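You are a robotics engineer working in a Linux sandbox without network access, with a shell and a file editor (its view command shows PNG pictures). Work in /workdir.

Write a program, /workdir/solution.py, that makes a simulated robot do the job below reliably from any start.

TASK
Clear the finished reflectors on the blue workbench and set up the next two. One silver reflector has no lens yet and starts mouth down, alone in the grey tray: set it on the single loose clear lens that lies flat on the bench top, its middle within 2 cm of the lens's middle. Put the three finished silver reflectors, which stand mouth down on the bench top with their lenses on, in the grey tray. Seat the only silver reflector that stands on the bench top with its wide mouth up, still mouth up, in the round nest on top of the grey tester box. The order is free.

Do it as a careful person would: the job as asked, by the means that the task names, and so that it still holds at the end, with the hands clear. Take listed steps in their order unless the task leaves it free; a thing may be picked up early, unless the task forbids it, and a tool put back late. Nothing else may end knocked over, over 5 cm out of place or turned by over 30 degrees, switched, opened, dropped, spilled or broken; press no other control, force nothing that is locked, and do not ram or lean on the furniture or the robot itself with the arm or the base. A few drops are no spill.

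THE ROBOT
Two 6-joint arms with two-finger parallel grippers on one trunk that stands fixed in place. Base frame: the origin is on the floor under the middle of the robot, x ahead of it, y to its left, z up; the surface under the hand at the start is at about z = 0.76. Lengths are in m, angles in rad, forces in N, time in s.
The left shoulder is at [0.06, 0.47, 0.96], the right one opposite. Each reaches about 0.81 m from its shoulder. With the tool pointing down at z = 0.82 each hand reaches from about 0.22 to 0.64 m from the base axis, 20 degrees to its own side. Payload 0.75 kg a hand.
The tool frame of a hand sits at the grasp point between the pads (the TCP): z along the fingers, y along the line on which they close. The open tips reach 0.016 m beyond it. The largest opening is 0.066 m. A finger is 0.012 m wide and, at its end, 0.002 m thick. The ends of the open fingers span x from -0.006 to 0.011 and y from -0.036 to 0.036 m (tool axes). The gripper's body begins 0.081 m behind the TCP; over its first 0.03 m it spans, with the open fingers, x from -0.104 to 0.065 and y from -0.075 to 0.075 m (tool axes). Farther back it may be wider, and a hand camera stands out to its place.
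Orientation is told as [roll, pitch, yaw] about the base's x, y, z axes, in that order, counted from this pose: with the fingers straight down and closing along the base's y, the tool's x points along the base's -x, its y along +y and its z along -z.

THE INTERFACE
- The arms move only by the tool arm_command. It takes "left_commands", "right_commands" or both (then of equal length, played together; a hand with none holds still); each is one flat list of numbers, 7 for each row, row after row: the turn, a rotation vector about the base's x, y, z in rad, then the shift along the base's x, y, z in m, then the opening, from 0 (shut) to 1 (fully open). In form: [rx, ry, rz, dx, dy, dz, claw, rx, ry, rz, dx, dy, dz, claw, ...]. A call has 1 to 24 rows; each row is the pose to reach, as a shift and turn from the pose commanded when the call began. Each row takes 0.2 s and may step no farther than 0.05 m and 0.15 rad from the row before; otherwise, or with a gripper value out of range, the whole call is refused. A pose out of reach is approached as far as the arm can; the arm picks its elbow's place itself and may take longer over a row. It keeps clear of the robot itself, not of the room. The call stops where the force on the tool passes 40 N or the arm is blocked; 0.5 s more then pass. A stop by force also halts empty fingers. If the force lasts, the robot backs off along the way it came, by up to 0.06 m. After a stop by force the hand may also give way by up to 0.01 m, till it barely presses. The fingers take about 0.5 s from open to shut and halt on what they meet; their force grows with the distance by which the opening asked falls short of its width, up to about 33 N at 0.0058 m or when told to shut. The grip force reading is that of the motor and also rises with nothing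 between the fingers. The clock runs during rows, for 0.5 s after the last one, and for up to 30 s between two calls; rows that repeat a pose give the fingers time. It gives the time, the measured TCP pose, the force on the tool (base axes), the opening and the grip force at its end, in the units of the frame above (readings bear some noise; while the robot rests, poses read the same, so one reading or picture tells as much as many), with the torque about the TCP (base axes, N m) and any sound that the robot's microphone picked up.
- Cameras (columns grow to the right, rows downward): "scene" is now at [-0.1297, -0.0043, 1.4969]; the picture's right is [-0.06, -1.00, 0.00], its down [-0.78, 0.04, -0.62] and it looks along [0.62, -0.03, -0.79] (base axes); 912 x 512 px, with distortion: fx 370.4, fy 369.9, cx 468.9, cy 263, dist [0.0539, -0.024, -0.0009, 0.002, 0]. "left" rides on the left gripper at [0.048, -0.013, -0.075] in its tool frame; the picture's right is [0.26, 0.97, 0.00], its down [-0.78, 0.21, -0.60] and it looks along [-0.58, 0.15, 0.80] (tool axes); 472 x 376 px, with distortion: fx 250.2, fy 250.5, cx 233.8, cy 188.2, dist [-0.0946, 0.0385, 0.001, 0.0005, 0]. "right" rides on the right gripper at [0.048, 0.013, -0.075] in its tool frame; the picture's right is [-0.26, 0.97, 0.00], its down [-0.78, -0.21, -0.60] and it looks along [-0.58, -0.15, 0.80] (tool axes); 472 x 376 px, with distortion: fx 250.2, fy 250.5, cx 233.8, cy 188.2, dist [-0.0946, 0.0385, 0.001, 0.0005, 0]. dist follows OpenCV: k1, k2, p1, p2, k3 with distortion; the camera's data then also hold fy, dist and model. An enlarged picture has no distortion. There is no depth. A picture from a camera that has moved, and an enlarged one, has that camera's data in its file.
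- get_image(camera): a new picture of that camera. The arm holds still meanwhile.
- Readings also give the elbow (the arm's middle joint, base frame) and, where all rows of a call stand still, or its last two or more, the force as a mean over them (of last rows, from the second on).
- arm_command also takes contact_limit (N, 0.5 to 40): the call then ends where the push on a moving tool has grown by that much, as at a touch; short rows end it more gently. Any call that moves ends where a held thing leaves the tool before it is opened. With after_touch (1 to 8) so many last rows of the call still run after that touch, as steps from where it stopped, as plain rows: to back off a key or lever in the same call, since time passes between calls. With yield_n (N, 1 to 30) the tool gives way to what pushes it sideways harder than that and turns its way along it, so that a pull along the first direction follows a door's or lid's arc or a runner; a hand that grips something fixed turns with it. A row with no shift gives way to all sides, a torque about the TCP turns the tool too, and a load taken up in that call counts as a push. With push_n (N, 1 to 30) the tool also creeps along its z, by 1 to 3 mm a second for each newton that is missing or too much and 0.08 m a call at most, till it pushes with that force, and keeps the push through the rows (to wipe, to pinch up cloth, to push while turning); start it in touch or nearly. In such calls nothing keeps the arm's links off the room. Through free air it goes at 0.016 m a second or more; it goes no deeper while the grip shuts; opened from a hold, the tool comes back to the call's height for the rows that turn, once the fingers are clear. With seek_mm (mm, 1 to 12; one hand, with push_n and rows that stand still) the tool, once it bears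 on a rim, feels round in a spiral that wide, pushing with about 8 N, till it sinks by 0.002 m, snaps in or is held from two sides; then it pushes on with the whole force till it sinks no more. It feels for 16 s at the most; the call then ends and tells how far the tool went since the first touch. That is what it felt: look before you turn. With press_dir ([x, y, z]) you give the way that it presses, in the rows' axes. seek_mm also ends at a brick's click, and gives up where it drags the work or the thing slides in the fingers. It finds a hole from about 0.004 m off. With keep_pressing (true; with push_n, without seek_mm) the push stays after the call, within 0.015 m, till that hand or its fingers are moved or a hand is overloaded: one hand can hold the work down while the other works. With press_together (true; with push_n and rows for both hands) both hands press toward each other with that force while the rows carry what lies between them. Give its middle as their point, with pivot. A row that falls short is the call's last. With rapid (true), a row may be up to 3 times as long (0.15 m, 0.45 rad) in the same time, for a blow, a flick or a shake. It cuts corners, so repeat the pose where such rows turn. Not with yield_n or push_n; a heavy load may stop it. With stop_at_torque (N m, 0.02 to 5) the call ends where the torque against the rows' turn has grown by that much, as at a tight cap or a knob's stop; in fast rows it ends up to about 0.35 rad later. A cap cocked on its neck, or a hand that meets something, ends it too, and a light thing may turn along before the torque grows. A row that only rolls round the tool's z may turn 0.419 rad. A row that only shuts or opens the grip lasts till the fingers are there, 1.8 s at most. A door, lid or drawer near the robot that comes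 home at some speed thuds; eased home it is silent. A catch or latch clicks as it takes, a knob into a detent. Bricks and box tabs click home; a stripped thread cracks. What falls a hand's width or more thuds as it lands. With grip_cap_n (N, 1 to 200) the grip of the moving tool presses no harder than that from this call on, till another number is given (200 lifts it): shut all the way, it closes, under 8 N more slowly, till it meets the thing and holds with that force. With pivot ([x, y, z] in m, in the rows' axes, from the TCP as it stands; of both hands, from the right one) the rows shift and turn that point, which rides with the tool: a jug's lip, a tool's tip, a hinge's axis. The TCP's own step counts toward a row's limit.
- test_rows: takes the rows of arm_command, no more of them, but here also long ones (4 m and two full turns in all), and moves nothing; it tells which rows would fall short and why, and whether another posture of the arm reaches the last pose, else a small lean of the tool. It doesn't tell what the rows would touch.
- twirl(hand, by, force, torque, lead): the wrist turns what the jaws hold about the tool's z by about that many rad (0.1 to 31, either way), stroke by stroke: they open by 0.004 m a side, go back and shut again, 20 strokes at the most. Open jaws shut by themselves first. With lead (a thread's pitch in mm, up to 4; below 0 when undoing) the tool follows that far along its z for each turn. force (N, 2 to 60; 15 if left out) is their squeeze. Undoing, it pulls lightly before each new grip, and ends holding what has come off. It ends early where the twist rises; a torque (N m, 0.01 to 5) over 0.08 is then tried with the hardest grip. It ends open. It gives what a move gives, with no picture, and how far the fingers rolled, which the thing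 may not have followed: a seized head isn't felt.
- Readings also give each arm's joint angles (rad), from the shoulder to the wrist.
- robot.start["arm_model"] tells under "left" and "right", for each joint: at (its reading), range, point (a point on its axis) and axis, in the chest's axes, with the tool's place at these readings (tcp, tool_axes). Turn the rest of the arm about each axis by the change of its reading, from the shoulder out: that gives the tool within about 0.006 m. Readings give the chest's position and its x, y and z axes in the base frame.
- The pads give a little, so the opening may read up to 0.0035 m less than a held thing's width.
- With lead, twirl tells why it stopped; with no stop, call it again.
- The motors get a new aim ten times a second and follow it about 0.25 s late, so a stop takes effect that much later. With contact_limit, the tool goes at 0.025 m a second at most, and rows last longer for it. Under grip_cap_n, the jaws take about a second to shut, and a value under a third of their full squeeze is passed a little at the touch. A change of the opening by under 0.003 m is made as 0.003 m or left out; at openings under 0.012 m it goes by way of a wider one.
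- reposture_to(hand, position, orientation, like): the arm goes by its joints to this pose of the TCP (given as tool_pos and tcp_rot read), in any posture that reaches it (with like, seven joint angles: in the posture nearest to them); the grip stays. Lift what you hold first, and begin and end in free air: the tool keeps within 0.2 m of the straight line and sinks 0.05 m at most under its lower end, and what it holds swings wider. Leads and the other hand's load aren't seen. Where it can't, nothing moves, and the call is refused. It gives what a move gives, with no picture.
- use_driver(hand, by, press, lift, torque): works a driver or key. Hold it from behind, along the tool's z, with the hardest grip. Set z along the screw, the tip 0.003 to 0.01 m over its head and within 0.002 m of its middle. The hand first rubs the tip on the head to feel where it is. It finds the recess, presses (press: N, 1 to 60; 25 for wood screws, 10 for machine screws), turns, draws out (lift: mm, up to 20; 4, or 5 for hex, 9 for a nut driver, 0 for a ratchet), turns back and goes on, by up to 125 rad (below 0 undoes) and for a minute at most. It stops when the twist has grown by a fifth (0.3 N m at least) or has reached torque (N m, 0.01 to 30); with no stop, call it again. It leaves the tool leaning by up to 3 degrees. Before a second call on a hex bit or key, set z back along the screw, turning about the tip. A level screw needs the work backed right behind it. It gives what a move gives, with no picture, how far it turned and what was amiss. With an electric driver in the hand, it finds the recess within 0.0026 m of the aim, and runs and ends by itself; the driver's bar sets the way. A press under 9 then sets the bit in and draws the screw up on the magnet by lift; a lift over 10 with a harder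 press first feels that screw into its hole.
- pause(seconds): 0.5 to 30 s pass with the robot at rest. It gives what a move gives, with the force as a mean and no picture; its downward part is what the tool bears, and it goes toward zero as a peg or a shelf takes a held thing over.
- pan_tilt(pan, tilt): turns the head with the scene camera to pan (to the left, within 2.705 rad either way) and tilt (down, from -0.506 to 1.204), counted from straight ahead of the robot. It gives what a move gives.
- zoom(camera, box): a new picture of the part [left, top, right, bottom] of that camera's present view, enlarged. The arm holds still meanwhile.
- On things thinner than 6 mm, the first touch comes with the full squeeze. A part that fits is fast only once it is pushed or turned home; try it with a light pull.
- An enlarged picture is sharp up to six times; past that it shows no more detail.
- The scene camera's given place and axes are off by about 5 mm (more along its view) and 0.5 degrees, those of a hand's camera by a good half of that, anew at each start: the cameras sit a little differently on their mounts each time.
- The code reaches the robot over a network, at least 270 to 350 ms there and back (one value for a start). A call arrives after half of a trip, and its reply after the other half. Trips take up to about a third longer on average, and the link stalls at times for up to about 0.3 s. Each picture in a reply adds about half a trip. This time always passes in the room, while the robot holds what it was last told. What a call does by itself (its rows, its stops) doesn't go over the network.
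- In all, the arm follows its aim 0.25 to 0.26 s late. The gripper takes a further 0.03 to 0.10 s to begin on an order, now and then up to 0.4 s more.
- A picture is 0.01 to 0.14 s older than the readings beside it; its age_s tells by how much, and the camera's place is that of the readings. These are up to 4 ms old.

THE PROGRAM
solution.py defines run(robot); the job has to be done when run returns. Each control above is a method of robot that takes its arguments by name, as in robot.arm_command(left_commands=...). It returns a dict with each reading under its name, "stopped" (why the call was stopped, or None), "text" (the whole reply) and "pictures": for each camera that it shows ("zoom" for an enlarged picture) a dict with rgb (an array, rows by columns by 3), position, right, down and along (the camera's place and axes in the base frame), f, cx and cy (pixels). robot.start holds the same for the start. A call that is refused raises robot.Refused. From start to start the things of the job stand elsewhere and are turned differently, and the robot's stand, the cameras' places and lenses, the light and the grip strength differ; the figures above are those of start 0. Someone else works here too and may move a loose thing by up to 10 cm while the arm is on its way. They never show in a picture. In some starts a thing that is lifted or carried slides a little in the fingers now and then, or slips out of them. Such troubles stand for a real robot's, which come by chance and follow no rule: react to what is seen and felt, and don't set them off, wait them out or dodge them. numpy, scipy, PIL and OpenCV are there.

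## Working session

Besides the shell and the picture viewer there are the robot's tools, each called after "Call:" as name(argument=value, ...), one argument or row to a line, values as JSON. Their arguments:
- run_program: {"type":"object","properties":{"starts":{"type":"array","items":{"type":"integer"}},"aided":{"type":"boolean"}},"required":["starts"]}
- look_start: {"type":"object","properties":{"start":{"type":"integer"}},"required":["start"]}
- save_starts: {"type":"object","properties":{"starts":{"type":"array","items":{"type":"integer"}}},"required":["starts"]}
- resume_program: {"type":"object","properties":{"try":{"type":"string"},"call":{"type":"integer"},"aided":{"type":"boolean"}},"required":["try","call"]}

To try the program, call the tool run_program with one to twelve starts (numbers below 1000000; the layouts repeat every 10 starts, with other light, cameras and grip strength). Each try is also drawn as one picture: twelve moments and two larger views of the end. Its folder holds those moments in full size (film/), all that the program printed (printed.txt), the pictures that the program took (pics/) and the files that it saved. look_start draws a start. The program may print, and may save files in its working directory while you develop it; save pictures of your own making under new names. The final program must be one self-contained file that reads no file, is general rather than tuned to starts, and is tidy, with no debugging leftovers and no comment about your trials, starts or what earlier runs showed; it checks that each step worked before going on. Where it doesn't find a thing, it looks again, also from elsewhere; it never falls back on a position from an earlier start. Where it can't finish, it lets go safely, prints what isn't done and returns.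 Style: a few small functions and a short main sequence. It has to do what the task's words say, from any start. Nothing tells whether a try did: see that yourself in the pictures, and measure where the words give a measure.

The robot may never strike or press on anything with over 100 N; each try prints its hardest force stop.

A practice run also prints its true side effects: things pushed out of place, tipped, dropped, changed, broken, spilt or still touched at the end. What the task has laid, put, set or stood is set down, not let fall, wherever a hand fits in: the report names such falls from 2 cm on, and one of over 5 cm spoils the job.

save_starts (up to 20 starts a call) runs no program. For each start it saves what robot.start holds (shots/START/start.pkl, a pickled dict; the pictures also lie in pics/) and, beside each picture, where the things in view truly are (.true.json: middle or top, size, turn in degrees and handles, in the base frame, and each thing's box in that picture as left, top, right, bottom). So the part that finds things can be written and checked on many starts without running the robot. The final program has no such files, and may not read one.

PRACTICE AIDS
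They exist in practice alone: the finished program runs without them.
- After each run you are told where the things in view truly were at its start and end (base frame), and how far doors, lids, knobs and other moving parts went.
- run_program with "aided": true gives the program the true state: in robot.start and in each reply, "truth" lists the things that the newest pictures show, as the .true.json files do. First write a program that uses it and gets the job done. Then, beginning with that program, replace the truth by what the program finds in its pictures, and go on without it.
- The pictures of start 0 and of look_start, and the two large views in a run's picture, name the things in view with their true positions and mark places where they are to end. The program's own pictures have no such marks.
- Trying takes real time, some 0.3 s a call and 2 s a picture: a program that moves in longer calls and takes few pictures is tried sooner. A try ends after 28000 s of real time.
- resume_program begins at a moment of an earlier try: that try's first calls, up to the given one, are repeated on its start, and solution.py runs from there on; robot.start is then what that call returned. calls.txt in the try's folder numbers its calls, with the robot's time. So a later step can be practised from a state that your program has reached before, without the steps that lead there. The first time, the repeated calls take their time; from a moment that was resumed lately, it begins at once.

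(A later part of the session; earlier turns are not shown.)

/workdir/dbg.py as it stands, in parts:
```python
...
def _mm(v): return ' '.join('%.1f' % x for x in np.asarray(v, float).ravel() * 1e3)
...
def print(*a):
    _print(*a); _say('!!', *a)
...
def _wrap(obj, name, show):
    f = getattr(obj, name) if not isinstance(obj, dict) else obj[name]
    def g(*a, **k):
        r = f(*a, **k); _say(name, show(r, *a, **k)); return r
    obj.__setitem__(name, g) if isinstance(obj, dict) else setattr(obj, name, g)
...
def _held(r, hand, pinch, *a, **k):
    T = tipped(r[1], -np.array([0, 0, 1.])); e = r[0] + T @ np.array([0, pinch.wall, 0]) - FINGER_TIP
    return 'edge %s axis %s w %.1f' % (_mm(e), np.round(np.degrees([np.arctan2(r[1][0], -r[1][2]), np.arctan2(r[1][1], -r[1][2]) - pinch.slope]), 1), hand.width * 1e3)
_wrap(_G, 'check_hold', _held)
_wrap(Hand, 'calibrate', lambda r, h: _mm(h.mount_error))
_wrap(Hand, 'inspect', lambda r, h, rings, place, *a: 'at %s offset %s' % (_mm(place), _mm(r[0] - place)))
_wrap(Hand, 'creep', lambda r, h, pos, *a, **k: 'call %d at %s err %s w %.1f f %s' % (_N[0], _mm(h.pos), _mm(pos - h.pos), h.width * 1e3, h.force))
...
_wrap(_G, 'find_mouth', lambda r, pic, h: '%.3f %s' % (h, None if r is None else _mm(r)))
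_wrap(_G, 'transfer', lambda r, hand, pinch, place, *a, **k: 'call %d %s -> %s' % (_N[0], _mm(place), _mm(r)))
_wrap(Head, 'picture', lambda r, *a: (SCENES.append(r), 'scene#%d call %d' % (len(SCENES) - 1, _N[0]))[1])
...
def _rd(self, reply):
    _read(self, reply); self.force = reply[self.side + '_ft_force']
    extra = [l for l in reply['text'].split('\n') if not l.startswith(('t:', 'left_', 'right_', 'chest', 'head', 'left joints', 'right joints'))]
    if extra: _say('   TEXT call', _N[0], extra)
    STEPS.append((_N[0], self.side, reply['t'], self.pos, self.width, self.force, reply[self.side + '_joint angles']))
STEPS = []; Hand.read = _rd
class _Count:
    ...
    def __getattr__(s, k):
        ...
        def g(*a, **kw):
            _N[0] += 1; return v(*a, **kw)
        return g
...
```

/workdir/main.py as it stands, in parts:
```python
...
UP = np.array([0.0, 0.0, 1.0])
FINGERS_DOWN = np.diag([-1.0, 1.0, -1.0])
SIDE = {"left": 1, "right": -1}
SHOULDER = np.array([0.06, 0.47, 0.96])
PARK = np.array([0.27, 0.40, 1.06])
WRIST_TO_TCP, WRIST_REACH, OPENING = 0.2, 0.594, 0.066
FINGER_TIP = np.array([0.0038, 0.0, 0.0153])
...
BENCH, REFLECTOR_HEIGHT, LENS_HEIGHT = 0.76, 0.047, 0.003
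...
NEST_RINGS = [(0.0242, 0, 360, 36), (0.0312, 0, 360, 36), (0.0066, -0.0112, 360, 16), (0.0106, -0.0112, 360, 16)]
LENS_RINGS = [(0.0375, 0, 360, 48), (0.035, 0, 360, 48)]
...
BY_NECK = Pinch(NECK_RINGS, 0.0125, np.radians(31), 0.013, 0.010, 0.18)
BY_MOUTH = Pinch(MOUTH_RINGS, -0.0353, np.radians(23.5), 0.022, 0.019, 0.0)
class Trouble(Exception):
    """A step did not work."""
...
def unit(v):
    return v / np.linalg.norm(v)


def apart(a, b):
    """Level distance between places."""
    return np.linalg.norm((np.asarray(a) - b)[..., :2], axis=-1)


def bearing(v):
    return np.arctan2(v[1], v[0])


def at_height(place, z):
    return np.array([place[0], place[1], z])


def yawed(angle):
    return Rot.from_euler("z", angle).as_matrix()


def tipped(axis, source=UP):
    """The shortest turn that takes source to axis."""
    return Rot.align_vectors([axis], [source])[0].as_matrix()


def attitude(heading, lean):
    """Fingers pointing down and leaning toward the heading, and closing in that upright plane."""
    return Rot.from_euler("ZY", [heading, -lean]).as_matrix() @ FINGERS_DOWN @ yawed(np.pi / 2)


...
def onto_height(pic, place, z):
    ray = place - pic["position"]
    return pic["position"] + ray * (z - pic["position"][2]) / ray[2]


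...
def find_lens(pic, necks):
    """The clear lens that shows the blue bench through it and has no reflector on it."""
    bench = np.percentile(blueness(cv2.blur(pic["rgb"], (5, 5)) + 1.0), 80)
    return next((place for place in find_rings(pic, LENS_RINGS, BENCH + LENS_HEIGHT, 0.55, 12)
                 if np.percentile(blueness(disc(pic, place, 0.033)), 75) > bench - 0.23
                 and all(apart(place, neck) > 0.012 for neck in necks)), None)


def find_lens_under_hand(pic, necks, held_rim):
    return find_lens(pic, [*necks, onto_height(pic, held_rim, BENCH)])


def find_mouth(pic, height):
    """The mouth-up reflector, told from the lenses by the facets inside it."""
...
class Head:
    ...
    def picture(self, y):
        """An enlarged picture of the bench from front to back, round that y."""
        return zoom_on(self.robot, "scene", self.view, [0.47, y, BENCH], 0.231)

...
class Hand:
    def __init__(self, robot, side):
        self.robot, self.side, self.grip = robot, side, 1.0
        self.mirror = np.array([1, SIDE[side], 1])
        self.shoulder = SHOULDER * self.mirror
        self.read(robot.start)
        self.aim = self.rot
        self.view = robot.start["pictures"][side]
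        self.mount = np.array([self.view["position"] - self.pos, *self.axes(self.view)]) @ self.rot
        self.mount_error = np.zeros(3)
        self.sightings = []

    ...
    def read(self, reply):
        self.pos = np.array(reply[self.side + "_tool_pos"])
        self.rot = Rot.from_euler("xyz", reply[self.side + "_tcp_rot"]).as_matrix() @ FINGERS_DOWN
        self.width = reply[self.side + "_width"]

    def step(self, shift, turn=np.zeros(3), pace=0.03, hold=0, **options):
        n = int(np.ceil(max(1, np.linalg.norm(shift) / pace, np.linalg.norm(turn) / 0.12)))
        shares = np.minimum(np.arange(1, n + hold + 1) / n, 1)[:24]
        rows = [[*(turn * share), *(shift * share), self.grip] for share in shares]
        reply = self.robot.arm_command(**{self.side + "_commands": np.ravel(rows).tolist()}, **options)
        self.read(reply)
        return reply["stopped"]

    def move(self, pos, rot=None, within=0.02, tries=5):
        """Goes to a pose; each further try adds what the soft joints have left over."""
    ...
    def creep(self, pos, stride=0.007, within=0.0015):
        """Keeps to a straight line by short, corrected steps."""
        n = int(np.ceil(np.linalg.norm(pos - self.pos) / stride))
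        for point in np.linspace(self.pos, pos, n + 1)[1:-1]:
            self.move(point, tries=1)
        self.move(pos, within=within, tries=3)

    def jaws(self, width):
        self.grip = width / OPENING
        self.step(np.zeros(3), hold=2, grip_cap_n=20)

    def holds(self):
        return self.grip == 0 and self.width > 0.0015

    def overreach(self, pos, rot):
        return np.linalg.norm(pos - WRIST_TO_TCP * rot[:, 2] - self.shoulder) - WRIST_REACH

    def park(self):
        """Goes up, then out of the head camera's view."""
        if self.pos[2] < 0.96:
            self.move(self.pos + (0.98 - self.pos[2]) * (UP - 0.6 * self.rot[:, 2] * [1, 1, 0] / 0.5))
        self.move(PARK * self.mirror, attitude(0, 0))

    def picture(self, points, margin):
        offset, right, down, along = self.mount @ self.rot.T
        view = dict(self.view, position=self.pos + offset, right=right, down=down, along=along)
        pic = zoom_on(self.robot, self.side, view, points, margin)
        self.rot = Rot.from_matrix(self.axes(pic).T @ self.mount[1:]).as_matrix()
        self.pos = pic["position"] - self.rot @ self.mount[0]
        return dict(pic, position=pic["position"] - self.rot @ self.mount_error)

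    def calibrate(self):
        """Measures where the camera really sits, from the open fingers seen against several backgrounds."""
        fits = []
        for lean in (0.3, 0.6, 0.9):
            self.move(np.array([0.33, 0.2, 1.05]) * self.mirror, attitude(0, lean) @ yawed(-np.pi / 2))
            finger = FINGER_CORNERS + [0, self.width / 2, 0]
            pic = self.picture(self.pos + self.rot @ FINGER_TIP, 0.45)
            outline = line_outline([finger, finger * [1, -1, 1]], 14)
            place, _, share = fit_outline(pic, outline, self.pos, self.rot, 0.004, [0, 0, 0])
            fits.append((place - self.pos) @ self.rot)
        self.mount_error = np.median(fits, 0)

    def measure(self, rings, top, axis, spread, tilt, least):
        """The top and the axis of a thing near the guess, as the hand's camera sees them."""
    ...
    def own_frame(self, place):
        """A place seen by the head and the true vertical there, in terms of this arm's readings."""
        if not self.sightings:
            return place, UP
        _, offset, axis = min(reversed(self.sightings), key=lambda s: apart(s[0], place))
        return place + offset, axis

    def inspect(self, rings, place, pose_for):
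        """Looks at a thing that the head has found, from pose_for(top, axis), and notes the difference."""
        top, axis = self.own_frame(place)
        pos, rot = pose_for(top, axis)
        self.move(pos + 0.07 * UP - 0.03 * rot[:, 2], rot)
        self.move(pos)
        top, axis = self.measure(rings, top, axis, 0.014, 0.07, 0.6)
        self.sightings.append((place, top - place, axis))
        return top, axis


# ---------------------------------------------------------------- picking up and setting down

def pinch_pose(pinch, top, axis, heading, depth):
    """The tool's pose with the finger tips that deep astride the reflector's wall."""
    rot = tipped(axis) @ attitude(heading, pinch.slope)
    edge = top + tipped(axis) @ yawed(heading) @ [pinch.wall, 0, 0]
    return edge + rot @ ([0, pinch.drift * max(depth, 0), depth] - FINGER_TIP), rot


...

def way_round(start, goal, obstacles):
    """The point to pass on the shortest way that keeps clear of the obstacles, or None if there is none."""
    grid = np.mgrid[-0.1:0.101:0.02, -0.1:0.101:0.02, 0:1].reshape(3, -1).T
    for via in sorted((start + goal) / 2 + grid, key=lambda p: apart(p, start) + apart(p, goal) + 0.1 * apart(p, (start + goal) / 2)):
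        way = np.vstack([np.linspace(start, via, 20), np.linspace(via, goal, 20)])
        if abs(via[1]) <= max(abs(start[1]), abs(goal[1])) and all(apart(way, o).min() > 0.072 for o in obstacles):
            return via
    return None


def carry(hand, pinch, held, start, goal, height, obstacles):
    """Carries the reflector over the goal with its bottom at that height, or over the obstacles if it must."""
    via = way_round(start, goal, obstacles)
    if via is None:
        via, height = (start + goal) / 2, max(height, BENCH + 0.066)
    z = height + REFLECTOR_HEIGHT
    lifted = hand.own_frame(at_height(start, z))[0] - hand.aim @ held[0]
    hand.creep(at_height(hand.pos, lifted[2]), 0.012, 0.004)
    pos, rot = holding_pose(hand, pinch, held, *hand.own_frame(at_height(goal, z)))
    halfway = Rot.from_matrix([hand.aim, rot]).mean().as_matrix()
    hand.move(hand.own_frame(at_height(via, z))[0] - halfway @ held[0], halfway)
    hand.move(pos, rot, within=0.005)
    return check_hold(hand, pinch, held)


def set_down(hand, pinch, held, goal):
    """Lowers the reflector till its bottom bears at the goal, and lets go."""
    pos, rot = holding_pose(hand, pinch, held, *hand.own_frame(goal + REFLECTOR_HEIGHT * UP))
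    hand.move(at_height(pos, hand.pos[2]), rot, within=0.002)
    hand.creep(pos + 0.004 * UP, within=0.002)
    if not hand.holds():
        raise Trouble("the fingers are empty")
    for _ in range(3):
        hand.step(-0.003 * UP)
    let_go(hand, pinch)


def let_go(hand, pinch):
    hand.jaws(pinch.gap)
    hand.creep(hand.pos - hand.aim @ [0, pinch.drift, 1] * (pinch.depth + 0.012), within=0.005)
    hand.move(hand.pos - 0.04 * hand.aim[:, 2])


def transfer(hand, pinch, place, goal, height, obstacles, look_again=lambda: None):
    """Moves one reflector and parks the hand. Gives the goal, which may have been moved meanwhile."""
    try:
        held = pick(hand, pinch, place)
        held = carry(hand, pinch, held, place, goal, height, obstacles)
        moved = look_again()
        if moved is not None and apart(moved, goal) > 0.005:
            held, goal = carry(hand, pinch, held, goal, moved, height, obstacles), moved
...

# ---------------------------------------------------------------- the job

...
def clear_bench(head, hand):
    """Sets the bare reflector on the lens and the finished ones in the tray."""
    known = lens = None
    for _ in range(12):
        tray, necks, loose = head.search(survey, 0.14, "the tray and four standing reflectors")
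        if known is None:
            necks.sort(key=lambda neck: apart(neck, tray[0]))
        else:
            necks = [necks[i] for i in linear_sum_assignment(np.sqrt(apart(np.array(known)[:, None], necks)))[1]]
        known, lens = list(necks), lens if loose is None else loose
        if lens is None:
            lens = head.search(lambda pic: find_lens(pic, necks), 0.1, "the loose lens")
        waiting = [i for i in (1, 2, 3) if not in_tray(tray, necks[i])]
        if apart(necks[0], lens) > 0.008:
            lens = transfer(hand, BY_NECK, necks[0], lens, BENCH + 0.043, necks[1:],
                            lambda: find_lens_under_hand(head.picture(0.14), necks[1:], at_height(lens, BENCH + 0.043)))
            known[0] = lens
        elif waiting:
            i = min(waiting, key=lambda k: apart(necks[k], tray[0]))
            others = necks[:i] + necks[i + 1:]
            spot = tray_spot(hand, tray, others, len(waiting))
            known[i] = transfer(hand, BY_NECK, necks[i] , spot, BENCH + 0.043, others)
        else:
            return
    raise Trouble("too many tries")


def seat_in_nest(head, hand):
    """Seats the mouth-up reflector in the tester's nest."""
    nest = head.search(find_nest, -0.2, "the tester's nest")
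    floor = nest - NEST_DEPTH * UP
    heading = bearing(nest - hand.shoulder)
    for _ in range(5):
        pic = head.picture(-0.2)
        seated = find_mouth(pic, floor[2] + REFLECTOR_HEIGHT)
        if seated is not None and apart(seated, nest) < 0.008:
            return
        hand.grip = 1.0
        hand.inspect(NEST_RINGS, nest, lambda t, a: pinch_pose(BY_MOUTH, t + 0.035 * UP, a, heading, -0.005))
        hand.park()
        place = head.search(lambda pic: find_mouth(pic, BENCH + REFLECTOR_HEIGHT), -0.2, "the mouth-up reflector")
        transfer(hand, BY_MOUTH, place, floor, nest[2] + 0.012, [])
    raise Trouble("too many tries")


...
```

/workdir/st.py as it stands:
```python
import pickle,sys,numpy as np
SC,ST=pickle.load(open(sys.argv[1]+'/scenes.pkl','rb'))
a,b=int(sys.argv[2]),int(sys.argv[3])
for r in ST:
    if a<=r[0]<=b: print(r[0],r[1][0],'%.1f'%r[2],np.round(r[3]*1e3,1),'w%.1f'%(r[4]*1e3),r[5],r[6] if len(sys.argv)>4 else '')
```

View /workdir/v/a.png

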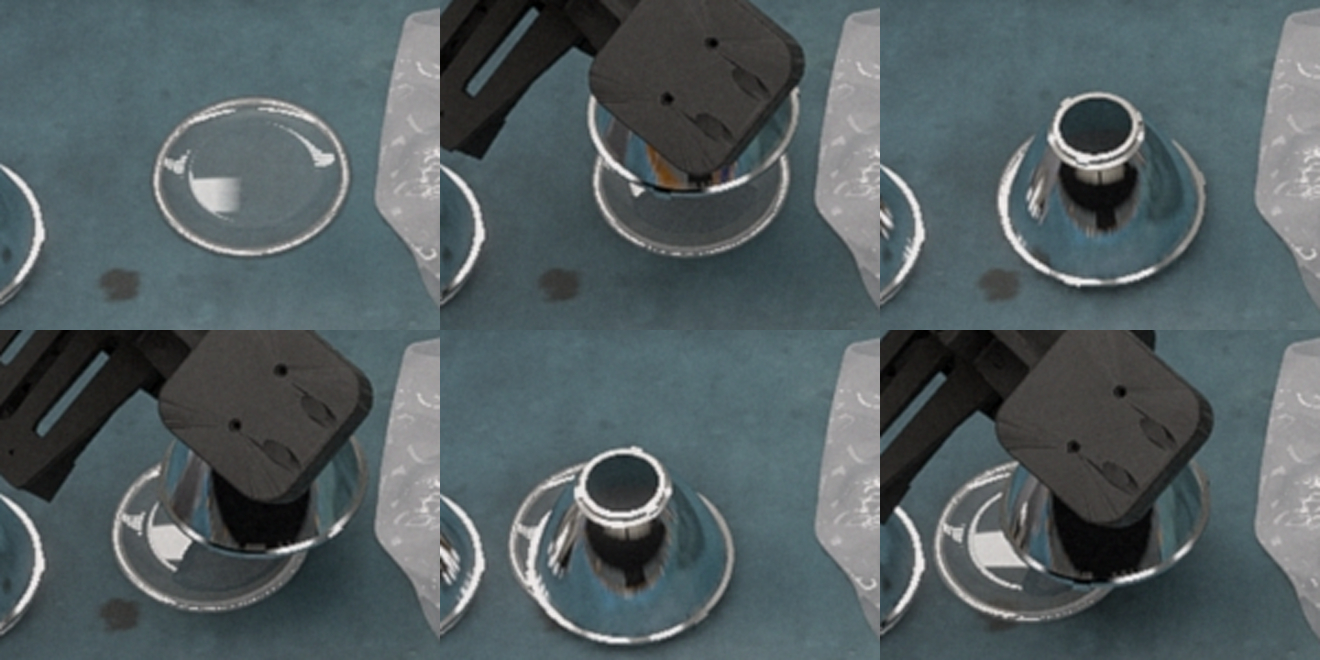

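```bash
cd /workdir && grep -n -B12 -A8 "met something" runs/008_start0/dbg.txt | cut -c1-230; grep -E "check_hold|jaws" runs/008_start1/dbg.txt | cut -c1-120
```

```text
133-jaws call 301 at 365.6 110.6 811.0 w 3.5 f [-5.2, 11.1, 6.4]
134-creep call 305 at 366.5 108.4 827.3 err -0.9 2.2 -2.3 w 3.5 f [4.4, -7.8, -7.5]
135-   fit#38 share 0.71 d 5.6 -1.0 1.8 axis [2.9 0.2]
136-check_hold edge -1.0 0.6 -10.0 axis [-0.4  3.5] w 3.5
137-creep call 308 at 367.4 107.9 849.3 err -0.6 0.4 -0.2 w 3.5 f [-0.5, 3.1, -9.0]
138-   fit#39 share 0.72 d -0.4 -0.3 0.4 axis [4.4 2.2]
139-check_hold edge -0.8 0.6 -10.2 axis [-0.4  3.7] w 3.5
140-picture scene#11 call 312
141-creep call 315 at 373.1 95.9 872.1 err 0.5 0.8 0.1 w 3.5 f [-2.5, 1.0, -9.4]
142-   fit#40 share 0.66 d 0.2 0.4 0.4 axis [-0.2 -0.7]
143-check_hold edge -0.8 0.7 -10.4 axis [-0.2  3.7] w 3.5
144-   TEXT call 325 ['stops so far: 1, the hardest at 48 N', 'stopped in row 1 (left hand): the force on the tool passed its limit at 48 N (the readings are from after the stop); the commanded pose is now the measured one']
145:!! Trying again: the left arm has met something.
146-   TEXT call 326 ["left hand out of reach, approached as far as the arm can: row 1 (row 1: the arm can't take that pose from this posture; short by 0.009 m and 0.0 rad)", 'stops so far: 1, the hardest at 48 N', "stopped in row
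147-   TEXT call 327 ['stops so far: 1, the hardest at 48 N']
148-jaws call 327 at 373.1 246.2 864.7 w 12.0 f [1.0, 1.2, 0.7]
149-   TEXT call 328 ['stops so far: 1, the hardest at 48 N']
150-   TEXT call 329 ['stops so far: 1, the hardest at 48 N']
151-   TEXT call 330 ['stops so far: 1, the hardest at 48 N']
152-   TEXT call 331 ['stops so far: 1, the hardest at 48 N']
153-creep call 331 at 360.4 255.2 881.3 err -0.3 -0.2 -0.7 w 12.9 f [12.0, -7.7, -6.0]
jaws call 38 at 585.3 55.1 822.6 w 3.2 f [6.0, -5.9, 3.9]
check_hold edge -0.7 0.4 -7.8 axis [-1.5  3. ] w 3.3
check_hold edge -0.6 0.4 -8.0 axis [-1.4  3.2] w 3.2
jaws call 68 at 469.0 73.7 821.7 w 12.6 f [3.0, -1.7, 0.8]
jaws call 96 at 457.9 253.9 814.9 w 3.7 f [0.9, -1.2, 5.7]
check_hold edge -0.9 0.6 -8.7 axis [0.5 4.2] w 3.6
check_hold edge -1.0 0.5 -8.4 axis [0.4 4.6] w 3.5
jaws call 121 at 665.9 147.1 825.5 w 13.3 f [-3.6, 1.9, 7.1]
jaws call 150 at 390.7 163.5 813.1 w 3.5 f [-2.0, 1.6, 3.9]
check_hold edge -0.8 0.6 -9.8 axis [0.6 1.4] w 3.4
check_hold edge -1.0 0.5 -9.1 axis [0.5 2.3] w 3.3
jaws call 182 at 578.8 55.1 824.6 w 13.1 f [-19.6, 15.1, 4.9]
jaws call 203 at 348.8 265.7 812.9 w 3.9 f [0.2, -2.6, 8.6]
check_hold edge -0.8 0.6 -9.1 axis [1.7 3.2] w 3.7
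check_hold edge -0.7 0.6 -9.1 axis [1.6 3.5] w 3.6
jaws call 229 at 577.2 145.1 825.2 w 13.2 f [-4.3, 3.5, 7.7]
jaws call 265 at 397.4 -273.8 798.3 w 2.4 f [-10.7, -5.0, 4.0]
check_hold edge -1.3 -0.5 -19.1 axis [-1.5 -1.5] w 2.4
check_hold edge -1.5 -0.5 -19.5 axis [-1.8 -1.2] w 2.4
jaws call 287 at 557.1 -321.7 834.0 w 22.4 f [4.5, 1.7, 6.2]
```

```bash
cd /workdir && python st.py runs/008_start0 308 328 j; grep -n "out of reach" runs/008_start0/dbg.txt | cut -c1-200 | head
```

```text
308 l 418.0 [367.4 107.9 849.3] w3.5 [-0.5, 3.1, -9.0] [1.087, 0.529, 0.0, 1.642, -0.663, 1.004, 0.197]
309 l 420.0 [369.2  97.5 854.2] w3.5 [7.7, -15.0, -5.9] [1.009, 0.384, 0.0, 1.874, -0.661, 0.545, -0.302]
310 l 421.9 [374.   97.1 852.6] w3.5 [6.1, -8.9, -6.2] [0.836, 0.344, 0.0, 1.972, 0.344, 0.258, -1.89]
313 l 425.5 [374.8  99.7 858. ] w3.5 [9.4, -9.2, -8.5] [0.843, 0.328, 0.0, 1.97, 0.216, 0.271, -1.758]
314 l 426.6 [371.2  99.7 867.3] w3.5 [-0.9, 2.0, -10.2] [0.852, 0.304, 0.0, 1.967, 0.157, 0.305, -1.707]
315 l 427.6 [373.1  95.9 872.1] w3.5 [-2.5, 1.0, -9.4] [0.852, 0.302, 0.0, 1.955, 0.182, 0.309, -1.728]
316 l 429.1 [373.8 166.8 882.3] w3.5 [10.8, -10.9, -2.2] [0.764, 0.141, 0.0, 2.169, 0.03, 0.225, -1.569]
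317 l 430.6 [369.5 249.7 875.3] w3.5 [11.7, -8.5, -4.1] [0.628, 0.009, 0.0, 2.381, -0.124, 0.154, -1.442]
319 l 432.4 [369.7 251.7 876.7] w3.5 [11.8, -7.0, -6.1] [0.627, 0.002, 0.0, 2.386, -0.166, 0.152, -1.395]
320 l 433.5 [368.3 251.1 876.3] w3.5 [10.5, -7.6, -4.4] [0.627, 0.002, 0.0, 2.388, -0.126, 0.15, -1.445]
321 l 434.7 [368.3 251.  875.8] w3.5 [6.1, -4.5, 4.1] [0.627, 0.002, 0.0, 2.396, -0.14, 0.133, -1.429]
322 l 435.8 [369.1 251.4 867.6] w3.5 [3.1, -2.6, 6.1] [0.63, 0.028, 0.0, 2.4, -0.262, 0.108, -1.292]
323 l 436.9 [368.8 248.7 862.1] w3.7 [-2.7, 0.2, 12.1] [0.63, 0.049, 0.0, 2.403, -0.211, 0.077, -1.363]
324 l 438.0 [370.5 247.9 860.9] w3.7 [-8.8, -1.9, 30.2] [0.628, 0.056, 0.0, 2.405, -0.244, 0.059, -1.314]
325 l 439.3 [371.6 247.9 861.4] w3.5 [-0.8, -0.8, 5.6] [0.63, 0.056, 0.0, 2.405, -0.37, 0.056, -1.173]
326 l 440.7 [373.1 246.9 862.1] w3.9 [2.4, 0.9, -2.9] [0.628, 0.058, 0.0, 2.405, -0.393, 0.044, -1.157]
327 l 442.5 [373.1 246.2 864.7] w12.0 [1.0, 1.2, 0.7] [0.628, 0.051, 0.0, 2.402, -0.312, 0.049, -1.239]
328 l 443.6 [366.4 251.8 861.5] w12.4 [-0.1, 2.4, -8.5] [0.63, 0.044, 0.0, 2.391, -0.168, 0.134, -1.391]
49:   TEXT call 112 ["left hand out of reach, approached as far as the arm can: row 1 (row 1: the arm can't take that pose from this posture; short by 0.0 m and 0.052 rad)"]
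73:   TEXT call 165 ["left hand out of reach, approached as far as the arm can: row 1 (row 1: the arm can't take that pose from this posture; short by 0.0 m and 0.07 rad)"]
97:   TEXT call 226 ["left hand out of reach, approached as far as the arm can: row 1 (row 1: the arm can't take that pose from this posture; short by 0.0 m and 0.07 rad)"]
121:   TEXT call 277 ["left hand out of reach, approached as far as the arm can: row 1 (row 1: the arm can't take that pose from this posture; short by 0.0 m and 0.07 rad)"]
146:   TEXT call 326 ["left hand out of reach, approached as far as the arm can: row 1 (row 1: the arm can't take that pose from this posture; short by 0.009 m and 0.0 rad)", 'stops so far: 1, the har
```

```bash
cd /workdir && cp main.py main_v1.py && python - <<'EOF'
s=open('main.py').read()
def rep(a,b,n=1):
    global s
    assert s.count(a)==n,(a,s.count(a))
    s=s.replace(a,b)
rep('''def attitude(heading, lean):
    """Fingers pointing down and leaning toward the heading, and closing in that upright plane."""
    return Rot.from_euler("ZY", [heading, -lean]).as_matrix() @ FINGERS_DOWN @ yawed(np.pi / 2)
''','''def leaning(heading, lean):
    """The turn that leans fingers which point straight down toward the heading."""
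    return Rot.from_euler("ZY", [heading, -lean]).as_matrix()
''')
rep('''def find_lens_under_hand(pic, necks, held_rim):
    return find_lens(pic, [*necks, onto_height(pic, held_rim, BENCH)])


''','')
rep('''        self.shoulder = SHOULDER * self.mirror
''','''        self.shoulder = SHOULDER * self.mirror
        self.rolled = FINGERS_DOWN @ yawed(SIDE[side] * np.pi / 2)
''')
rep('''        if self.pos[2] < 0.96:
            self.move(self.pos + (0.98 - self.pos[2]) * (UP - 0.6 * self.rot[:, 2] * [1, 1, 0] / 0.5))
        self.move(PARK * self.mirror, attitude(0, 0))
''','''        self.move(self.pos - max(0, 0.98 - self.pos[2]) * self.aim[:, 2] / -self.aim[2, 2])
        self.move(PARK * self.mirror, self.rolled)
''')
rep('''attitude(0, lean) @ yawed(-np.pi / 2))''','''leaning(0, lean) @ FINGERS_DOWN)''')
i=s.index('def pinch_pose'); j=s.index('def way_round')
s=s[:i]+'''def pinch_pose(hand, pinch, top, axis, heading, depth):
    """The tool's pose with the finger tips that deep astride the reflector's wall."""
    lean = tipped(axis) @ leaning(heading, pinch.slope)
    edge = top + tipped(axis) @ yawed(heading) @ [pinch.wall, 0, 0]
    tips = edge + lean @ [pinch.drift * max(depth, 0), 0, -depth]
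    return tips - lean @ hand.rolled @ FINGER_TIP, lean @ hand.rolled


def best_heading(hand, pinch, place):
    """As far as the reach allows, the wrist keeps toward the trunk: bent, and off the things at the bench's ends."""
    top = at_height(place, BENCH + 0.07)
    for heading in np.linspace(bearing(top), bearing(top - hand.shoulder), 9):
        if hand.overreach(*pinch_pose(hand, pinch, top, UP, heading, 0)) < -0.045:
            break
    return heading


def inspect(hand, pinch, rings, place, rise=0.0):
    """Measures a thing that the head has found from above a reflector's place there, and notes the difference."""
    top, axis = hand.own_frame(place)
    pos, rot = pinch_pose(hand, pinch, top + rise * UP, axis, best_heading(hand, pinch, place), -0.06)
    hand.grip = 0.8
    hand.move(pos - 0.06 * rot[:, 2], rot)
    hand.move(pos)
    top, axis = hand.measure(rings, top, axis, 0.014, 0.07, 0.6)
    hand.sightings.append((place, top - place, axis))
    return top, axis


def pick(hand, pinch, place):
    """Pinches the reflector that the head saw at that place. Gives its top and axis in the tool's frame."""
    heading = best_heading(hand, pinch, place)
    top, axis = inspect(hand, pinch, pinch.rings, place)
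    hand.grip = pinch.gap / OPENING
    for depth in (-0.022, -0.008):
        hand.move(*pinch_pose(hand, pinch, top, axis, heading, depth), within=0.002)
        top, axis = hand.measure(pinch.rings, top, axis, 0.004, 0.02, 0.5)
    for depth in (0.0, pinch.depth):
        hand.creep(pinch_pose(hand, pinch, top, axis, heading, depth)[0], 0.005)
    hand.jaws(0)
    held = (top - hand.pos) @ hand.rot, axis @ hand.rot
    hand.creep(hand.pos + 0.014 * UP, within=0.004)
    return check_hold(hand, pinch, held)


def check_hold(hand, pinch, held):
    """Measures anew how the reflector sits in the fingers."""
    if not hand.holds():
        raise Trouble("the fingers are empty")
    top, axis = hand.measure(pinch.rings, hand.pos + hand.rot @ held[0], hand.rot @ held[1], 0.005, 0.08, 0.45)
    return (top - hand.pos) @ hand.rot, axis @ hand.rot


def holding_pose(hand, pinch, held, bottom):
    """The tool's pose that stands the held reflector there, tipped a little where the reach needs it."""
    top, axis = hand.own_frame(bottom + REFLECTOR_HEIGHT * UP)
    heading = best_heading(hand, pinch, bottom)
    upright = leaning(heading, pinch.slope) @ hand.rolled
    upright = tipped(axis, upright @ held[1]) @ upright
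    for extra in np.radians(np.arange(0, 13)):
        rot = leaning(heading, extra) @ yawed(-heading) @ upright
        if hand.overreach(top - rot @ held[0], rot) < -0.002:
            return top - rot @ held[0], rot
    raise Trouble("the place is out of reach")


'''+s[j:]
i=s.index('    def inspect(self'); j=s.index('# ---------------------------------------------------------------- picking')
s=s[:i].rstrip()+'\n\n\n'+s[j:]
i=s.index('def carry'); j=s.index('# ---------------------------------------------------------------- the job')
s=s[:i]+'''def carry(hand, pinch, held, start, goal, height, obstacles):
    """Carries the reflector over the goal with its bottom at that height, or over the obstacles if it must."""
    via = way_round(start, goal, obstacles)
    if via is None:
        via, height = (start + goal) / 2, max(height, BENCH + 0.066)
    lifted, halfway, over = (holding_pose(hand, pinch, held, at_height(p, height)) for p in (start, via, goal))
    hand.creep(at_height(hand.pos, lifted[0][2]), 0.012, 0.004)
    hand.move(*halfway)
    hand.move(*over, within=0.005)
    return check_hold(hand, pinch, held)


def lower(hand, place, travel):
    """Goes down over the place till the held thing bears, which shows as the hand stays behind its command."""
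    start = hand.pos[2]
    for asked in np.arange(0.003, travel, 0.003):
        if hand.step(at_height(0.7 * (place - hand.pos), -0.003)) or asked - (start - hand.pos[2]) > 0.005:
            return True
    return False


def set_down(hand, pinch, held, goal):
    """Stands the held reflector with its bottom at the goal."""
    pos, rot = holding_pose(hand, pinch, held, goal)
    hand.move(at_height(pos, hand.pos[2]), rot, within=0.003)
    hand.creep(pos + 0.011 * UP, within=0.003)
    if not hand.holds():
        raise Trouble("the fingers are empty")
    if not lower(hand, pos, 0.035):
        raise Trouble("nothing bears the reflector")


def let_go(hand, pinch):
    """Opens just enough and rises straight out, since a slanting way would drag the reflector along."""
    hand.jaws(pinch.gap)
    hand.step(0.008 * UP)
    hand.creep(hand.pos + pinch.depth * 1.6 * unit(UP - 0.3 * hand.aim[:, 2]), 0.005, 0.004)
    hand.move(hand.pos + 0.02 * UP - 0.02 * hand.aim[:, 2])


def transfer(hand, pinch, place, goal, height, obstacles):
    """Moves one reflector and parks the hand."""
    try:
        held = pick(hand, pinch, place)
        held = carry(hand, pinch, held, place, goal, height, obstacles)
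        set_down(hand, pinch, held, goal)
    except Trouble as trouble:
        print(f"Trying again: {trouble}.")
        if hand.holds():
            hand.step(-0.012 * UP)
            lower(hand, hand.pos, 0.1)
    let_go(hand, pinch)
    hand.park()


'''+s[j:]
rep('''        if apart(necks[0], lens) > 0.008:
            lens = transfer(hand, BY_NECK, necks[0], lens, BENCH + 0.043, necks[1:],
                            lambda: find_lens_under_hand(head.picture(0.14), necks[1:], at_height(lens, BENCH + 0.043)))
            known[0] = lens
''','''        if apart(necks[0], lens) > 0.012:
            if apart(necks[0], lens) > 0.08:
                inspect(hand, BY_NECK, LENS_RINGS, lens, 0.02)
                hand.move(hand.pos + 0.04 * UP)
            transfer(hand, BY_NECK, necks[0], lens, BENCH + 0.043, necks[1:])
            known[0] = lens
''')
rep('''            known[i] = transfer(hand, BY_NECK, necks[i] , spot, BENCH + 0.043, others)
''','''            transfer(hand, BY_NECK, necks[i], spot, BENCH + 0.043, others)
            known[i] = spot
''')
rep('''    heading = bearing(nest - hand.shoulder)
''','')
rep('''        hand.grip = 1.0
        hand.inspect(NEST_RINGS, nest, lambda t, a: pinch_pose(BY_MOUTH, t + 0.035 * UP, a, heading, -0.005))
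''','''        inspect(hand, BY_MOUTH, NEST_RINGS, nest)
''')
open('main.py','w').write(s)

s=open('dbg.py').read()
rep('''_wrap(Hand, 'inspect', lambda r, h, rings, place, *a:''','''_wrap(_G, 'lower', lambda r, h, *a: '%s call %d at %s f %s' % (r, _N[0], _mm(h.pos), h.force))
_wrap(_G, 'inspect', lambda r, h, pinch, rings, place, *a:''')
rep('''lambda r, hand, pinch, place, *a, **k: 'call %d %s -> %s' % (_N[0], _mm(place), _mm(r))''','''lambda r, hand, pinch, place, goal, *a, **k: 'call %d %s -> %s' % (_N[0], _mm(place), _mm(goal))''')
rep('''np.array([0, pinch.wall, 0])''','''np.array([0, pinch.wall * SIDE[hand.side], 0])''')
rep('''np.arctan2(r[1][1], -r[1][2]) - pinch.slope''','''np.arctan2(r[1][1] * SIDE[hand.side], -r[1][2]) - pinch.slope''')
rep('''not l.startswith(('t:',''','''not l.startswith(('stops so far', 't:',''')
rep('''reply[self.side + '_joint angles']))''','''reply[self.side + '_joint angles'], self.rot, _CMD[0], reply[self.side + '_ft_torque']))''')
rep('''STEPS = [];''','''_CMD = [None]; STEPS = [];''')
rep('''            _N[0] += 1; return''','''            _CMD[0] = next((kw[c][-7:] for c in ('left_commands', 'right_commands') if c in kw), None)
            _N[0] += 1; return''')
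open('dbg.py','w').write(s)
EOF
cat main.py dbg.py > solution.py && python - <<'EOF'
import numpy as np, pickle, main as M
class R: start=pickle.load(open('/workdir/shots/0/start.pkl','rb'))
for side,pinch,pts in (('left',M.BY_NECK,[(.34,.066),(.465,.085),(.578,.067),(.385,.165),(.45,.255),(.345,.265),(.66,.165),(.57,.16),(.57,-.02)]),('right',M.BY_MOUTH,[(.32,-.27),(.47,-.22),(.59,-.305)])):
    h=M.Hand(R,side)
    for p in pts:
        p=np.array([*p,.81]); hd=M.best_heading(h,pinch,p); pos,rot=M.pinch_pose(h,pinch,p,M.UP,hd,0)
        print(side,p[:2],'heading %.2f straight %.2f over %.3f'%(hd,M.bearing(p-h.shoulder),h.overreach(pos,rot)),np.round(rot[:,0],2),np.round(rot[:,2],2))
EOF
```

```text
left [0.34  0.066] heading 0.19 straight -0.96 over -0.128 [-0.19  0.98 -0.  ] [ 0.51  0.1  -0.86]
left [0.465 0.085] heading 0.18 straight -0.76 over -0.082 [-0.18  0.98 -0.  ] [ 0.51  0.09 -0.86]
left [0.578 0.067] heading -0.66 straight -0.66 over -0.035 [ 0.61  0.79 -0.  ] [ 0.41 -0.32 -0.86]
left [0.385 0.165] heading 0.40 straight -0.75 over -0.173 [-0.39  0.92 -0.  ] [ 0.47  0.2  -0.86]
left [0.45  0.255] heading 0.52 straight -0.50 over -0.186 [-0.49  0.87 -0.  ] [ 0.45  0.25 -0.86]
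left [0.345 0.265] heading 0.65 straight -0.62 over -0.252 [-0.61  0.79 -0.  ] [ 0.41  0.31 -0.86]
left [0.66  0.165] heading -0.47 straight -0.47 over -0.018 [ 0.45  0.89 -0.  ] [ 0.46 -0.23 -0.86]
left [0.57 0.16] heading 0.27 straight -0.55 over -0.055 [-0.27  0.96 -0.  ] [ 0.5   0.14 -0.86]
left [ 0.57 -0.02] heading -0.77 straight -0.77 over 0.016 [ 0.69  0.72 -0.  ] [ 0.37 -0.36 -0.86]
right [ 0.32 -0.27] heading -0.70 straight 0.66 over -0.262 [-0.64 -0.76 -0.  ] [ 0.3  -0.26 -0.92]
right [ 0.47 -0.22] heading -0.44 straight 0.55 over -0.162 [-0.42 -0.91 -0.  ] [ 0.36 -0.17 -0.92]
right [ 0.59  -0.305] heading -0.48 straight 0.30 over -0.112 [-0.46 -0.89 -0.  ] [ 0.35 -0.18 -0.92]
```

```bash
cd /workdir && sed -i 's/heading, 0)) < -0.045:/heading, 0)) < -0.1:/' main.py && cat main.py dbg.py > solution.py && cat > sm.sh <<'EOF'
#!/bin/bash
# short summary of a run's dbg.txt
for d in "$@"; do echo "== $d"; grep -E "survey|transfer|!!|inspect|TEXT|lower|find_mouth" $d/dbg.txt | cut -c1-170; done
EOF
chmod +x sm.sh
```

```text
(no output)
```

Call:
run_program(
  starts=[0,2,3,4],
)

```text
start 0: the program ran to its end; ended at 393 s after 290 calls; force stops 0; side effects: none; picture: runs/009_start0/film.png
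truly, at the start (base frame, m): reflector middle [0.578, 0.067, 0.787], turned -61.0 degrees; unbagged clear lens middle [0.415, 0.052, 0.761], turned -88.0 degrees; finished reflector middle [0.385, 0.165, 0.786], turned -90.0 degrees; grey work tray top [0.62, 0.07, 0.764], turned -88.0 degrees; finished reflector middle [0.45, 0.255, 0.786], turned -50.0 degrees; finished reflector middle [0.345, 0.265, 0.786], turned -10.0 degrees; reflector middle [0.407, -0.267, 0.783], turned -97.0 degrees; tester nest top [0.59, -0.305, 0.805], turned -90.0 degrees; clear lens middle [0.385, 0.165, 0.761], turned -90.0 degrees; clear lens middle [0.345, 0.265, 0.761], turned -10.0 degrees; clear lens middle [0.45, 0.255, 0.761], turned -50.0 degrees; right flap of the packing carton middle [0.566, 0.36, 0.905], turned to 30.0 degrees (shut -90.0, open 120.0); front flap of the packing carton middle [0.397, 0.448, 0.899], turned to 35.0 degrees (shut -90.0, open 120.0); bagged clear lens middle [0.391, -0.095, 0.774], turned -5.0 degrees; bagged clear lens middle [0.388, -0.096, 0.772], turned -22.0 degrees; bagged clear lens middle [0.386, -0.093, 0.769], turned -39.0 degrees
truly, at the end (base frame, m): reflector middle [0.417, 0.048, 0.786], turned -32.0 degrees; unbagged clear lens middle [0.415, 0.052, 0.761], turned -88.0 degrees; finished reflector middle [0.577, 0.061, 0.79], turned -157.0 degrees; grey work tray top [0.618, 0.071, 0.764], turned -88.0 degrees; finished reflector middle [0.662, 0.153, 0.79], turned -105.0 degrees; finished reflector middle [0.571, 0.15, 0.79], turned -77.0 degrees; reflector middle [0.592, -0.306, 0.828], turned -84.0 degrees; tester nest top [0.59, -0.305, 0.805], turned -90.0 degrees; front flap of the packing carton middle [0.397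, 0.448, 0.899], turned to 35.0 degrees (shut -90.0, open 120.0); rubber stamp middle [0.335, -0.495, 0.799], turned -90.0 degrees; felt polishing stick middle [0.29, 0.437, 0.77], turned -88.0 degrees; ink pad middle [0.405, -0.395, 0.768], turned -90.0 degrees; count button middle [0.408, -0.562, 0.799], slid to -0.0 (shut 0.0, open 0.003); right flap of the packing carton middle [0.566, 0.36, 0.905], turned to 30.0 degrees (shut -90.0, open 120.0); sponge middle [0.325, 0.57, 0.771]; left flap of the packing carton middle [0.535, 0.576, 0.907], turned to 25.0 degrees (shut -90.0, open 120.0)
truly, parts that move: right flap of the packing carton turns from -90 (shut) to 120 (open) degrees: 30 at the start, 30 to 30 on the way, 30 at the end; front flap of the packing carton turns from -90 (shut) to 120 (open) degrees: 35 at the start, 35 to 35 on the way, 35 at the end; count button slides from 0 (shut) to 3 (open) mm: -0 at the start, -0 to -0 on the way, -0 at the end; back flap of the packing carton turns from -90 (shut) to 120 (open) degrees: 20 at the start, 20 to 20 on the way, 20 at the end; reset button slides from 0 (shut) to 3 (open) mm: -0 at the start, -0 to -0 on the way, -0 at the end; left flap of the packing carton turns from -90 (shut) to 120 (open) degrees: 25 at the start, 25 to 25 on the way, 25 at the end; power switch turns from -12 (shut) to 12 (open) degrees: -12 at the start, -12 to -12 on the way, -12 at the end; test button slides from 0 (shut) to 3 (open) mm: -0 at the start, -0 to -0 on the way, -0 at the end

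start 2: the program ran to its end; ended at 375 s after 300 calls; force stops 1, the hardest at 40 N; side effects: none; picture: runs/009_start2/film.png
truly, at the start (base frame, m): reflector middle [0.578, 0.067, 0.787], turned -61.0 degrees; unbagged clear lens middle [0.338, 0.066, 0.761], turned 70.0 degrees; finished reflector middle [0.385, 0.165, 0.786], turned -90.0 degrees; grey work tray top [0.62, 0.07, 0.764], turned -88.0 degrees; finished reflector middle [0.45, 0.255, 0.786], turned -50.0 degrees; finished reflector middle [0.345, 0.265, 0.786], turned -10.0 degrees; reflector middle [0.454, -0.277, 0.783], turned 164.0 degrees; tester nest top [0.59, -0.305, 0.805], turned -90.0 degrees; bagged clear lens middle [0.391, -0.095, 0.774], turned -5.0 degrees; bagged clear lens middle [0.388, -0.096, 0.772], turned -22.0 degrees; bagged clear lens middle [0.386, -0.093, 0.769], turned -39.0 degrees; bagged clear lens middle [0.383, -0.095, 0.767], turned -56.0 degrees; bagged clear lens middle [0.381, -0.092, 0.764], turned -73.0 degrees; bagged clear lens middle [0.379, -0.093, 0.762], turned -90.0 degrees; clear lens middle [0.345, 0.265, 0.761], turned -10.0 degrees; front flap of the packing carton middle [0.397, 0.449, 0.899], turned to 35.0 degrees (shut -90.0, open 120.0)
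truly, at the end (base frame, m): reflector middle [0.339, 0.062, 0.786], turned -11.0 degrees; unbagged clear lens middle [0.338, 0.065, 0.761], turned 70.0 degrees; finished reflector middle [0.573, 0.066, 0.79], turned -152.0 degrees; grey work tray top [0.618, 0.071, 0.764], turned -88.0 degrees; finished reflector middle [0.658, 0.157, 0.79], turned -107.0 degrees; finished reflector middle [0.568, 0.153, 0.79], turned -83.0 degrees; reflector middle [0.591, -0.306, 0.828], turned 169.0 degrees; tester nest top [0.59, -0.305, 0.805], turned -90.0 degrees; front flap of the packing carton middle [0.397, 0.449, 0.899], turned to 35.0 degrees (shut -90.0, open 120.0); rubber stamp middle [0.335, -0.495, 0.799], turned -90.0 degrees; felt polishing stick middle [0.29, 0.437, 0.77], turned -88.0 degrees; ink pad middle [0.405, -0.395, 0.768], turned -90.0 degrees; count button middle [0.408, -0.562, 0.799], slid to -0.0 (shut 0.0, open 0.003); right flap of the packing carton middle [0.565, 0.36, 0.905], turned to 30.0 degrees (shut -90.0, open 120.0); sponge middle [0.325, 0.57, 0.771]; left flap of the packing carton middle [0.535, 0.576, 0.907], turned to 25.0 degrees (shut -90.0, open 120.0)
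truly, parts that move: front flap of the packing carton turns from -90 (shut) to 120 (open) degrees: 35 at the start, 35 to 35 on the way, 35 at the end; right flap of the packing carton turns from -90 (shut) to 120 (open) degrees: 30 at the start, 30 to 30 on the way, 30 at the end; count button slides from 0 (shut) to 3 (open) mm: -0 at the start, -0 to -0 on the way, -0 at the end; back flap of the packing carton turns from -90 (shut) to 120 (open) degrees: 20 at the start, 20 to 20 on the way, 20 at the end; left flap of the packing carton turns from -90 (shut) to 120 (open) degrees: 25 at the start, 25 to 25 on the way, 25 at the end; reset button slides from 0 (shut) to 3 (open) mm: -0 at the start, -0 to -0 on the way, -0 at the end; power switch turns from -12 (shut) to 12 (open) degrees: -12 at the start, -12 to -12 on the way, -12 at the end; test button slides from 0 (shut) to 3 (open) mm: -0 at the start, -0 to -0 on the way, -0 at the end

start 3: the program ran to its end; ended at 373 s after 299 calls; force stops 0; side effects: none; picture: runs/009_start3/film.png
truly, at the start (base frame, m): reflector middle [0.578, 0.067, 0.787], turned -61.0 degrees; unbagged clear lens middle [0.429, 0.064, 0.761], turned 90.0 degrees; finished reflector middle [0.385, 0.165, 0.786], turned -90.0 degrees; grey work tray top [0.62, 0.07, 0.764], turned -88.0 degrees; finished reflector middle [0.45, 0.255, 0.786], turned -50.0 degrees; finished reflector middle [0.345, 0.265, 0.786], turned -10.0 degrees; reflector middle [0.417, -0.235, 0.783], turned 160.0 degrees; tester nest top [0.59, -0.305, 0.805], turned -90.0 degrees; bagged clear lens middle [0.391, -0.095, 0.774], turned -5.0 degrees; bagged clear lens middle [0.388, -0.096, 0.772], turned -22.0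 degrees; bagged clear lens middle [0.386, -0.093, 0.769], turned -39.0 degrees; bagged clear lens middle [0.383, -0.095, 0.767], turned -56.0 degrees; bagged clear lens middle [0.381, -0.092, 0.764], turned -73.0 degrees; bagged clear lens middle [0.379, -0.093, 0.762], turned -90.0 degrees; lens bag middle [0.404, -0.084, 0.77]; front flap of the packing carton middle [0.397, 0.448, 0.899], turned to 35.0 degrees (shut -90.0, open 120.0)
truly, at the end (base frame, m): reflector middle [0.432, 0.065, 0.786], turned -41.0 degrees; unbagged clear lens middle [0.429, 0.064, 0.761], turned 90.0 degrees; finished reflector middle [0.575, 0.067, 0.79], turned -147.0 degrees; grey work tray top [0.619, 0.07, 0.764], turned -88.0 degrees; finished reflector middle [0.655, 0.161, 0.79], turned -108.0 degrees; finished reflector middle [0.575, 0.154, 0.79], turned -80.0 degrees; reflector middle [0.589, -0.305, 0.828], turned 162.0 degrees; tester nest top [0.59, -0.305, 0.805], turned -90.0 degrees; front flap of the packing carton middle [0.397, 0.448, 0.899], turned to 35.0 degrees (shut -90.0, open 120.0); felt polishing stick middle [0.29, 0.437, 0.77], turned -88.0 degrees; rubber stamp middle [0.335, -0.495, 0.799], turned -90.0 degrees; ink pad middle [0.405, -0.395, 0.768], turned -90.0 degrees; sponge middle [0.325, 0.57, 0.771]; right flap of the packing carton middle [0.566, 0.36, 0.905], turned to 30.0 degrees (shut -90.0, open 120.0); count button middle [0.408, -0.562, 0.799], slid to -0.0 (shut 0.0, open 0.003); left flap of the packing carton middle [0.535, 0.576, 0.907], turned to 25.0 degrees (shut -90.0, open 120.0)
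truly, parts that move: front flap of the packing carton turns from -90 (shut) to 120 (open) degrees: 35 at the start, 35 to 35 on the way, 35 at the end; right flap of the packing carton turns from -90 (shut) to 120 (open) degrees: 30 at the start, 30 to 30 on the way, 30 at the end; count button slides from 0 (shut) to 3 (open) mm: -0 at the start, -0 to -0 on the way, -0 at the end; back flap of the packing carton turns from -90 (shut) to 120 (open) degrees: 20 at the start, 20 to 20 on the way, 20 at the end; left flap of the packing carton turns from -90 (shut) to 120 (open) degrees: 25 at the start, 25 to 25 on the way, 25 at the end; power switch turns from -12 (shut) to 12 (open) degrees: -12 at the start, -12 to -12 on the way, -12 at the end; test button slides from 0 (shut) to 3 (open) mm: -0 at the start, -0 to -0 on the way, -0 at the end; sensor arm turns from 0 (shut) to 120 (open) degrees: 120 at the start, 120 to 120 on the way, 120 at the end

start 4: the program ran to its end; ended at 372 s after 287 calls; force stops 0; side effects: none; picture: runs/009_start4/film.png
truly, at the start (base frame, m): reflector middle [0.578, 0.067, 0.787], turned -61.0 degrees; unbagged clear lens middle [0.44, 0.063, 0.761], turned 67.0 degrees; finished reflector middle [0.385, 0.165, 0.786], turned -90.0 degrees; grey work tray top [0.62, 0.07, 0.764], turned -88.0 degrees; finished reflector middle [0.45, 0.255, 0.786], turned -50.0 degrees; finished reflector middle [0.345, 0.265, 0.786], turned -10.0 degrees; reflector middle [0.363, -0.249, 0.783], turned 51.0 degrees; tester nest top [0.59, -0.305, 0.805], turned -90.0 degrees; clear lens middle [0.345, 0.265, 0.761], turned -10.0 degrees; clear lens middle [0.385, 0.165, 0.761], turned -90.0 degrees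; front flap of the packing carton middle [0.397, 0.449, 0.899], turned to 35.0 degrees (shut -90.0, open 120.0); clear lens middle [0.45, 0.255, 0.761], turned -50.0 degrees; right flap of the packing carton middle [0.565, 0.36, 0.905], turned to 30.0 degrees (shut -90.0, open 120.0); bagged clear lens middle [0.391, -0.095, 0.774], turned -5.0 degrees; bagged clear lens middle [0.388, -0.096, 0.772], turned -22.0 degrees; bagged clear lens middle [0.386, -0.093, 0.769], turned -39.0 degrees
truly, at the end (base frame, m): reflector middle [0.446, 0.064, 0.786], turned -30.0 degrees; unbagged clear lens middle [0.44, 0.063, 0.761], turned 67.0 degrees; finished reflector middle [0.577, 0.067, 0.79], turned -154.0 degrees; grey work tray top [0.616, 0.071, 0.764], turned -88.0 degrees; finished reflector middle [0.657, 0.161, 0.79], turned -105.0 degrees; finished reflector middle [0.574, 0.157, 0.79], turned -80.0 degrees; reflector middle [0.592, -0.305, 0.828], turned 54.0 degrees; tester nest top [0.59, -0.305, 0.805], turned -90.0 degrees; front flap of the packing carton middle [0.397, 0.449, 0.899], turned to 35.0 degrees (shut -90.0, open 120.0); rubber stamp middle [0.335, -0.495, 0.799], turned -90.0 degrees; felt polishing stick middle [0.29, 0.437, 0.77], turned -88.0 degrees; ink pad middle [0.405, -0.395, 0.768], turned -90.0 degrees; count button middle [0.408, -0.562, 0.799], slid to -0.0 (shut 0.0, open 0.003); right flap of the packing carton middle [0.565, 0.36, 0.905], turned to 30.0 degrees (shut -90.0, open 120.0); reset button middle [0.408, -0.598, 0.799], slid to -0.0 (shut 0.0, open 0.003); sponge middle [0.325, 0.57, 0.771]
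truly, parts that move: front flap of the packing carton turns from -90 (shut) to 120 (open) degrees: 35 at the start, 35 to 35 on the way, 35 at the end; right flap of the packing carton turns from -90 (shut) to 120 (open) degrees: 30 at the start, 30 to 30 on the way, 30 at the end; count button slides from 0 (shut) to 3 (open) mm: -0 at the start, -0 to -0 on the way, -0 at the end; back flap of the packing carton turns from -90 (shut) to 120 (open) degrees: 20 at the start, 20 to 20 on the way, 20 at the end; reset button slides from 0 (shut) to 3 (open) mm: -0 at the start, -0 to -0 on the way, -0 at the end; power switch turns from -12 (shut) to 12 (open) degrees: -12 at the start, -12 to -12 on the way, -12 at the end; test button slides from 0 (shut) to 3 (open) mm: -0 at the start, -0 to -0 on the way, -0 at the end; sensor arm turns from 0 (shut) to 120 (open) degrees: 120 at the start, 120 to 120 on the way, 120 at the end
```

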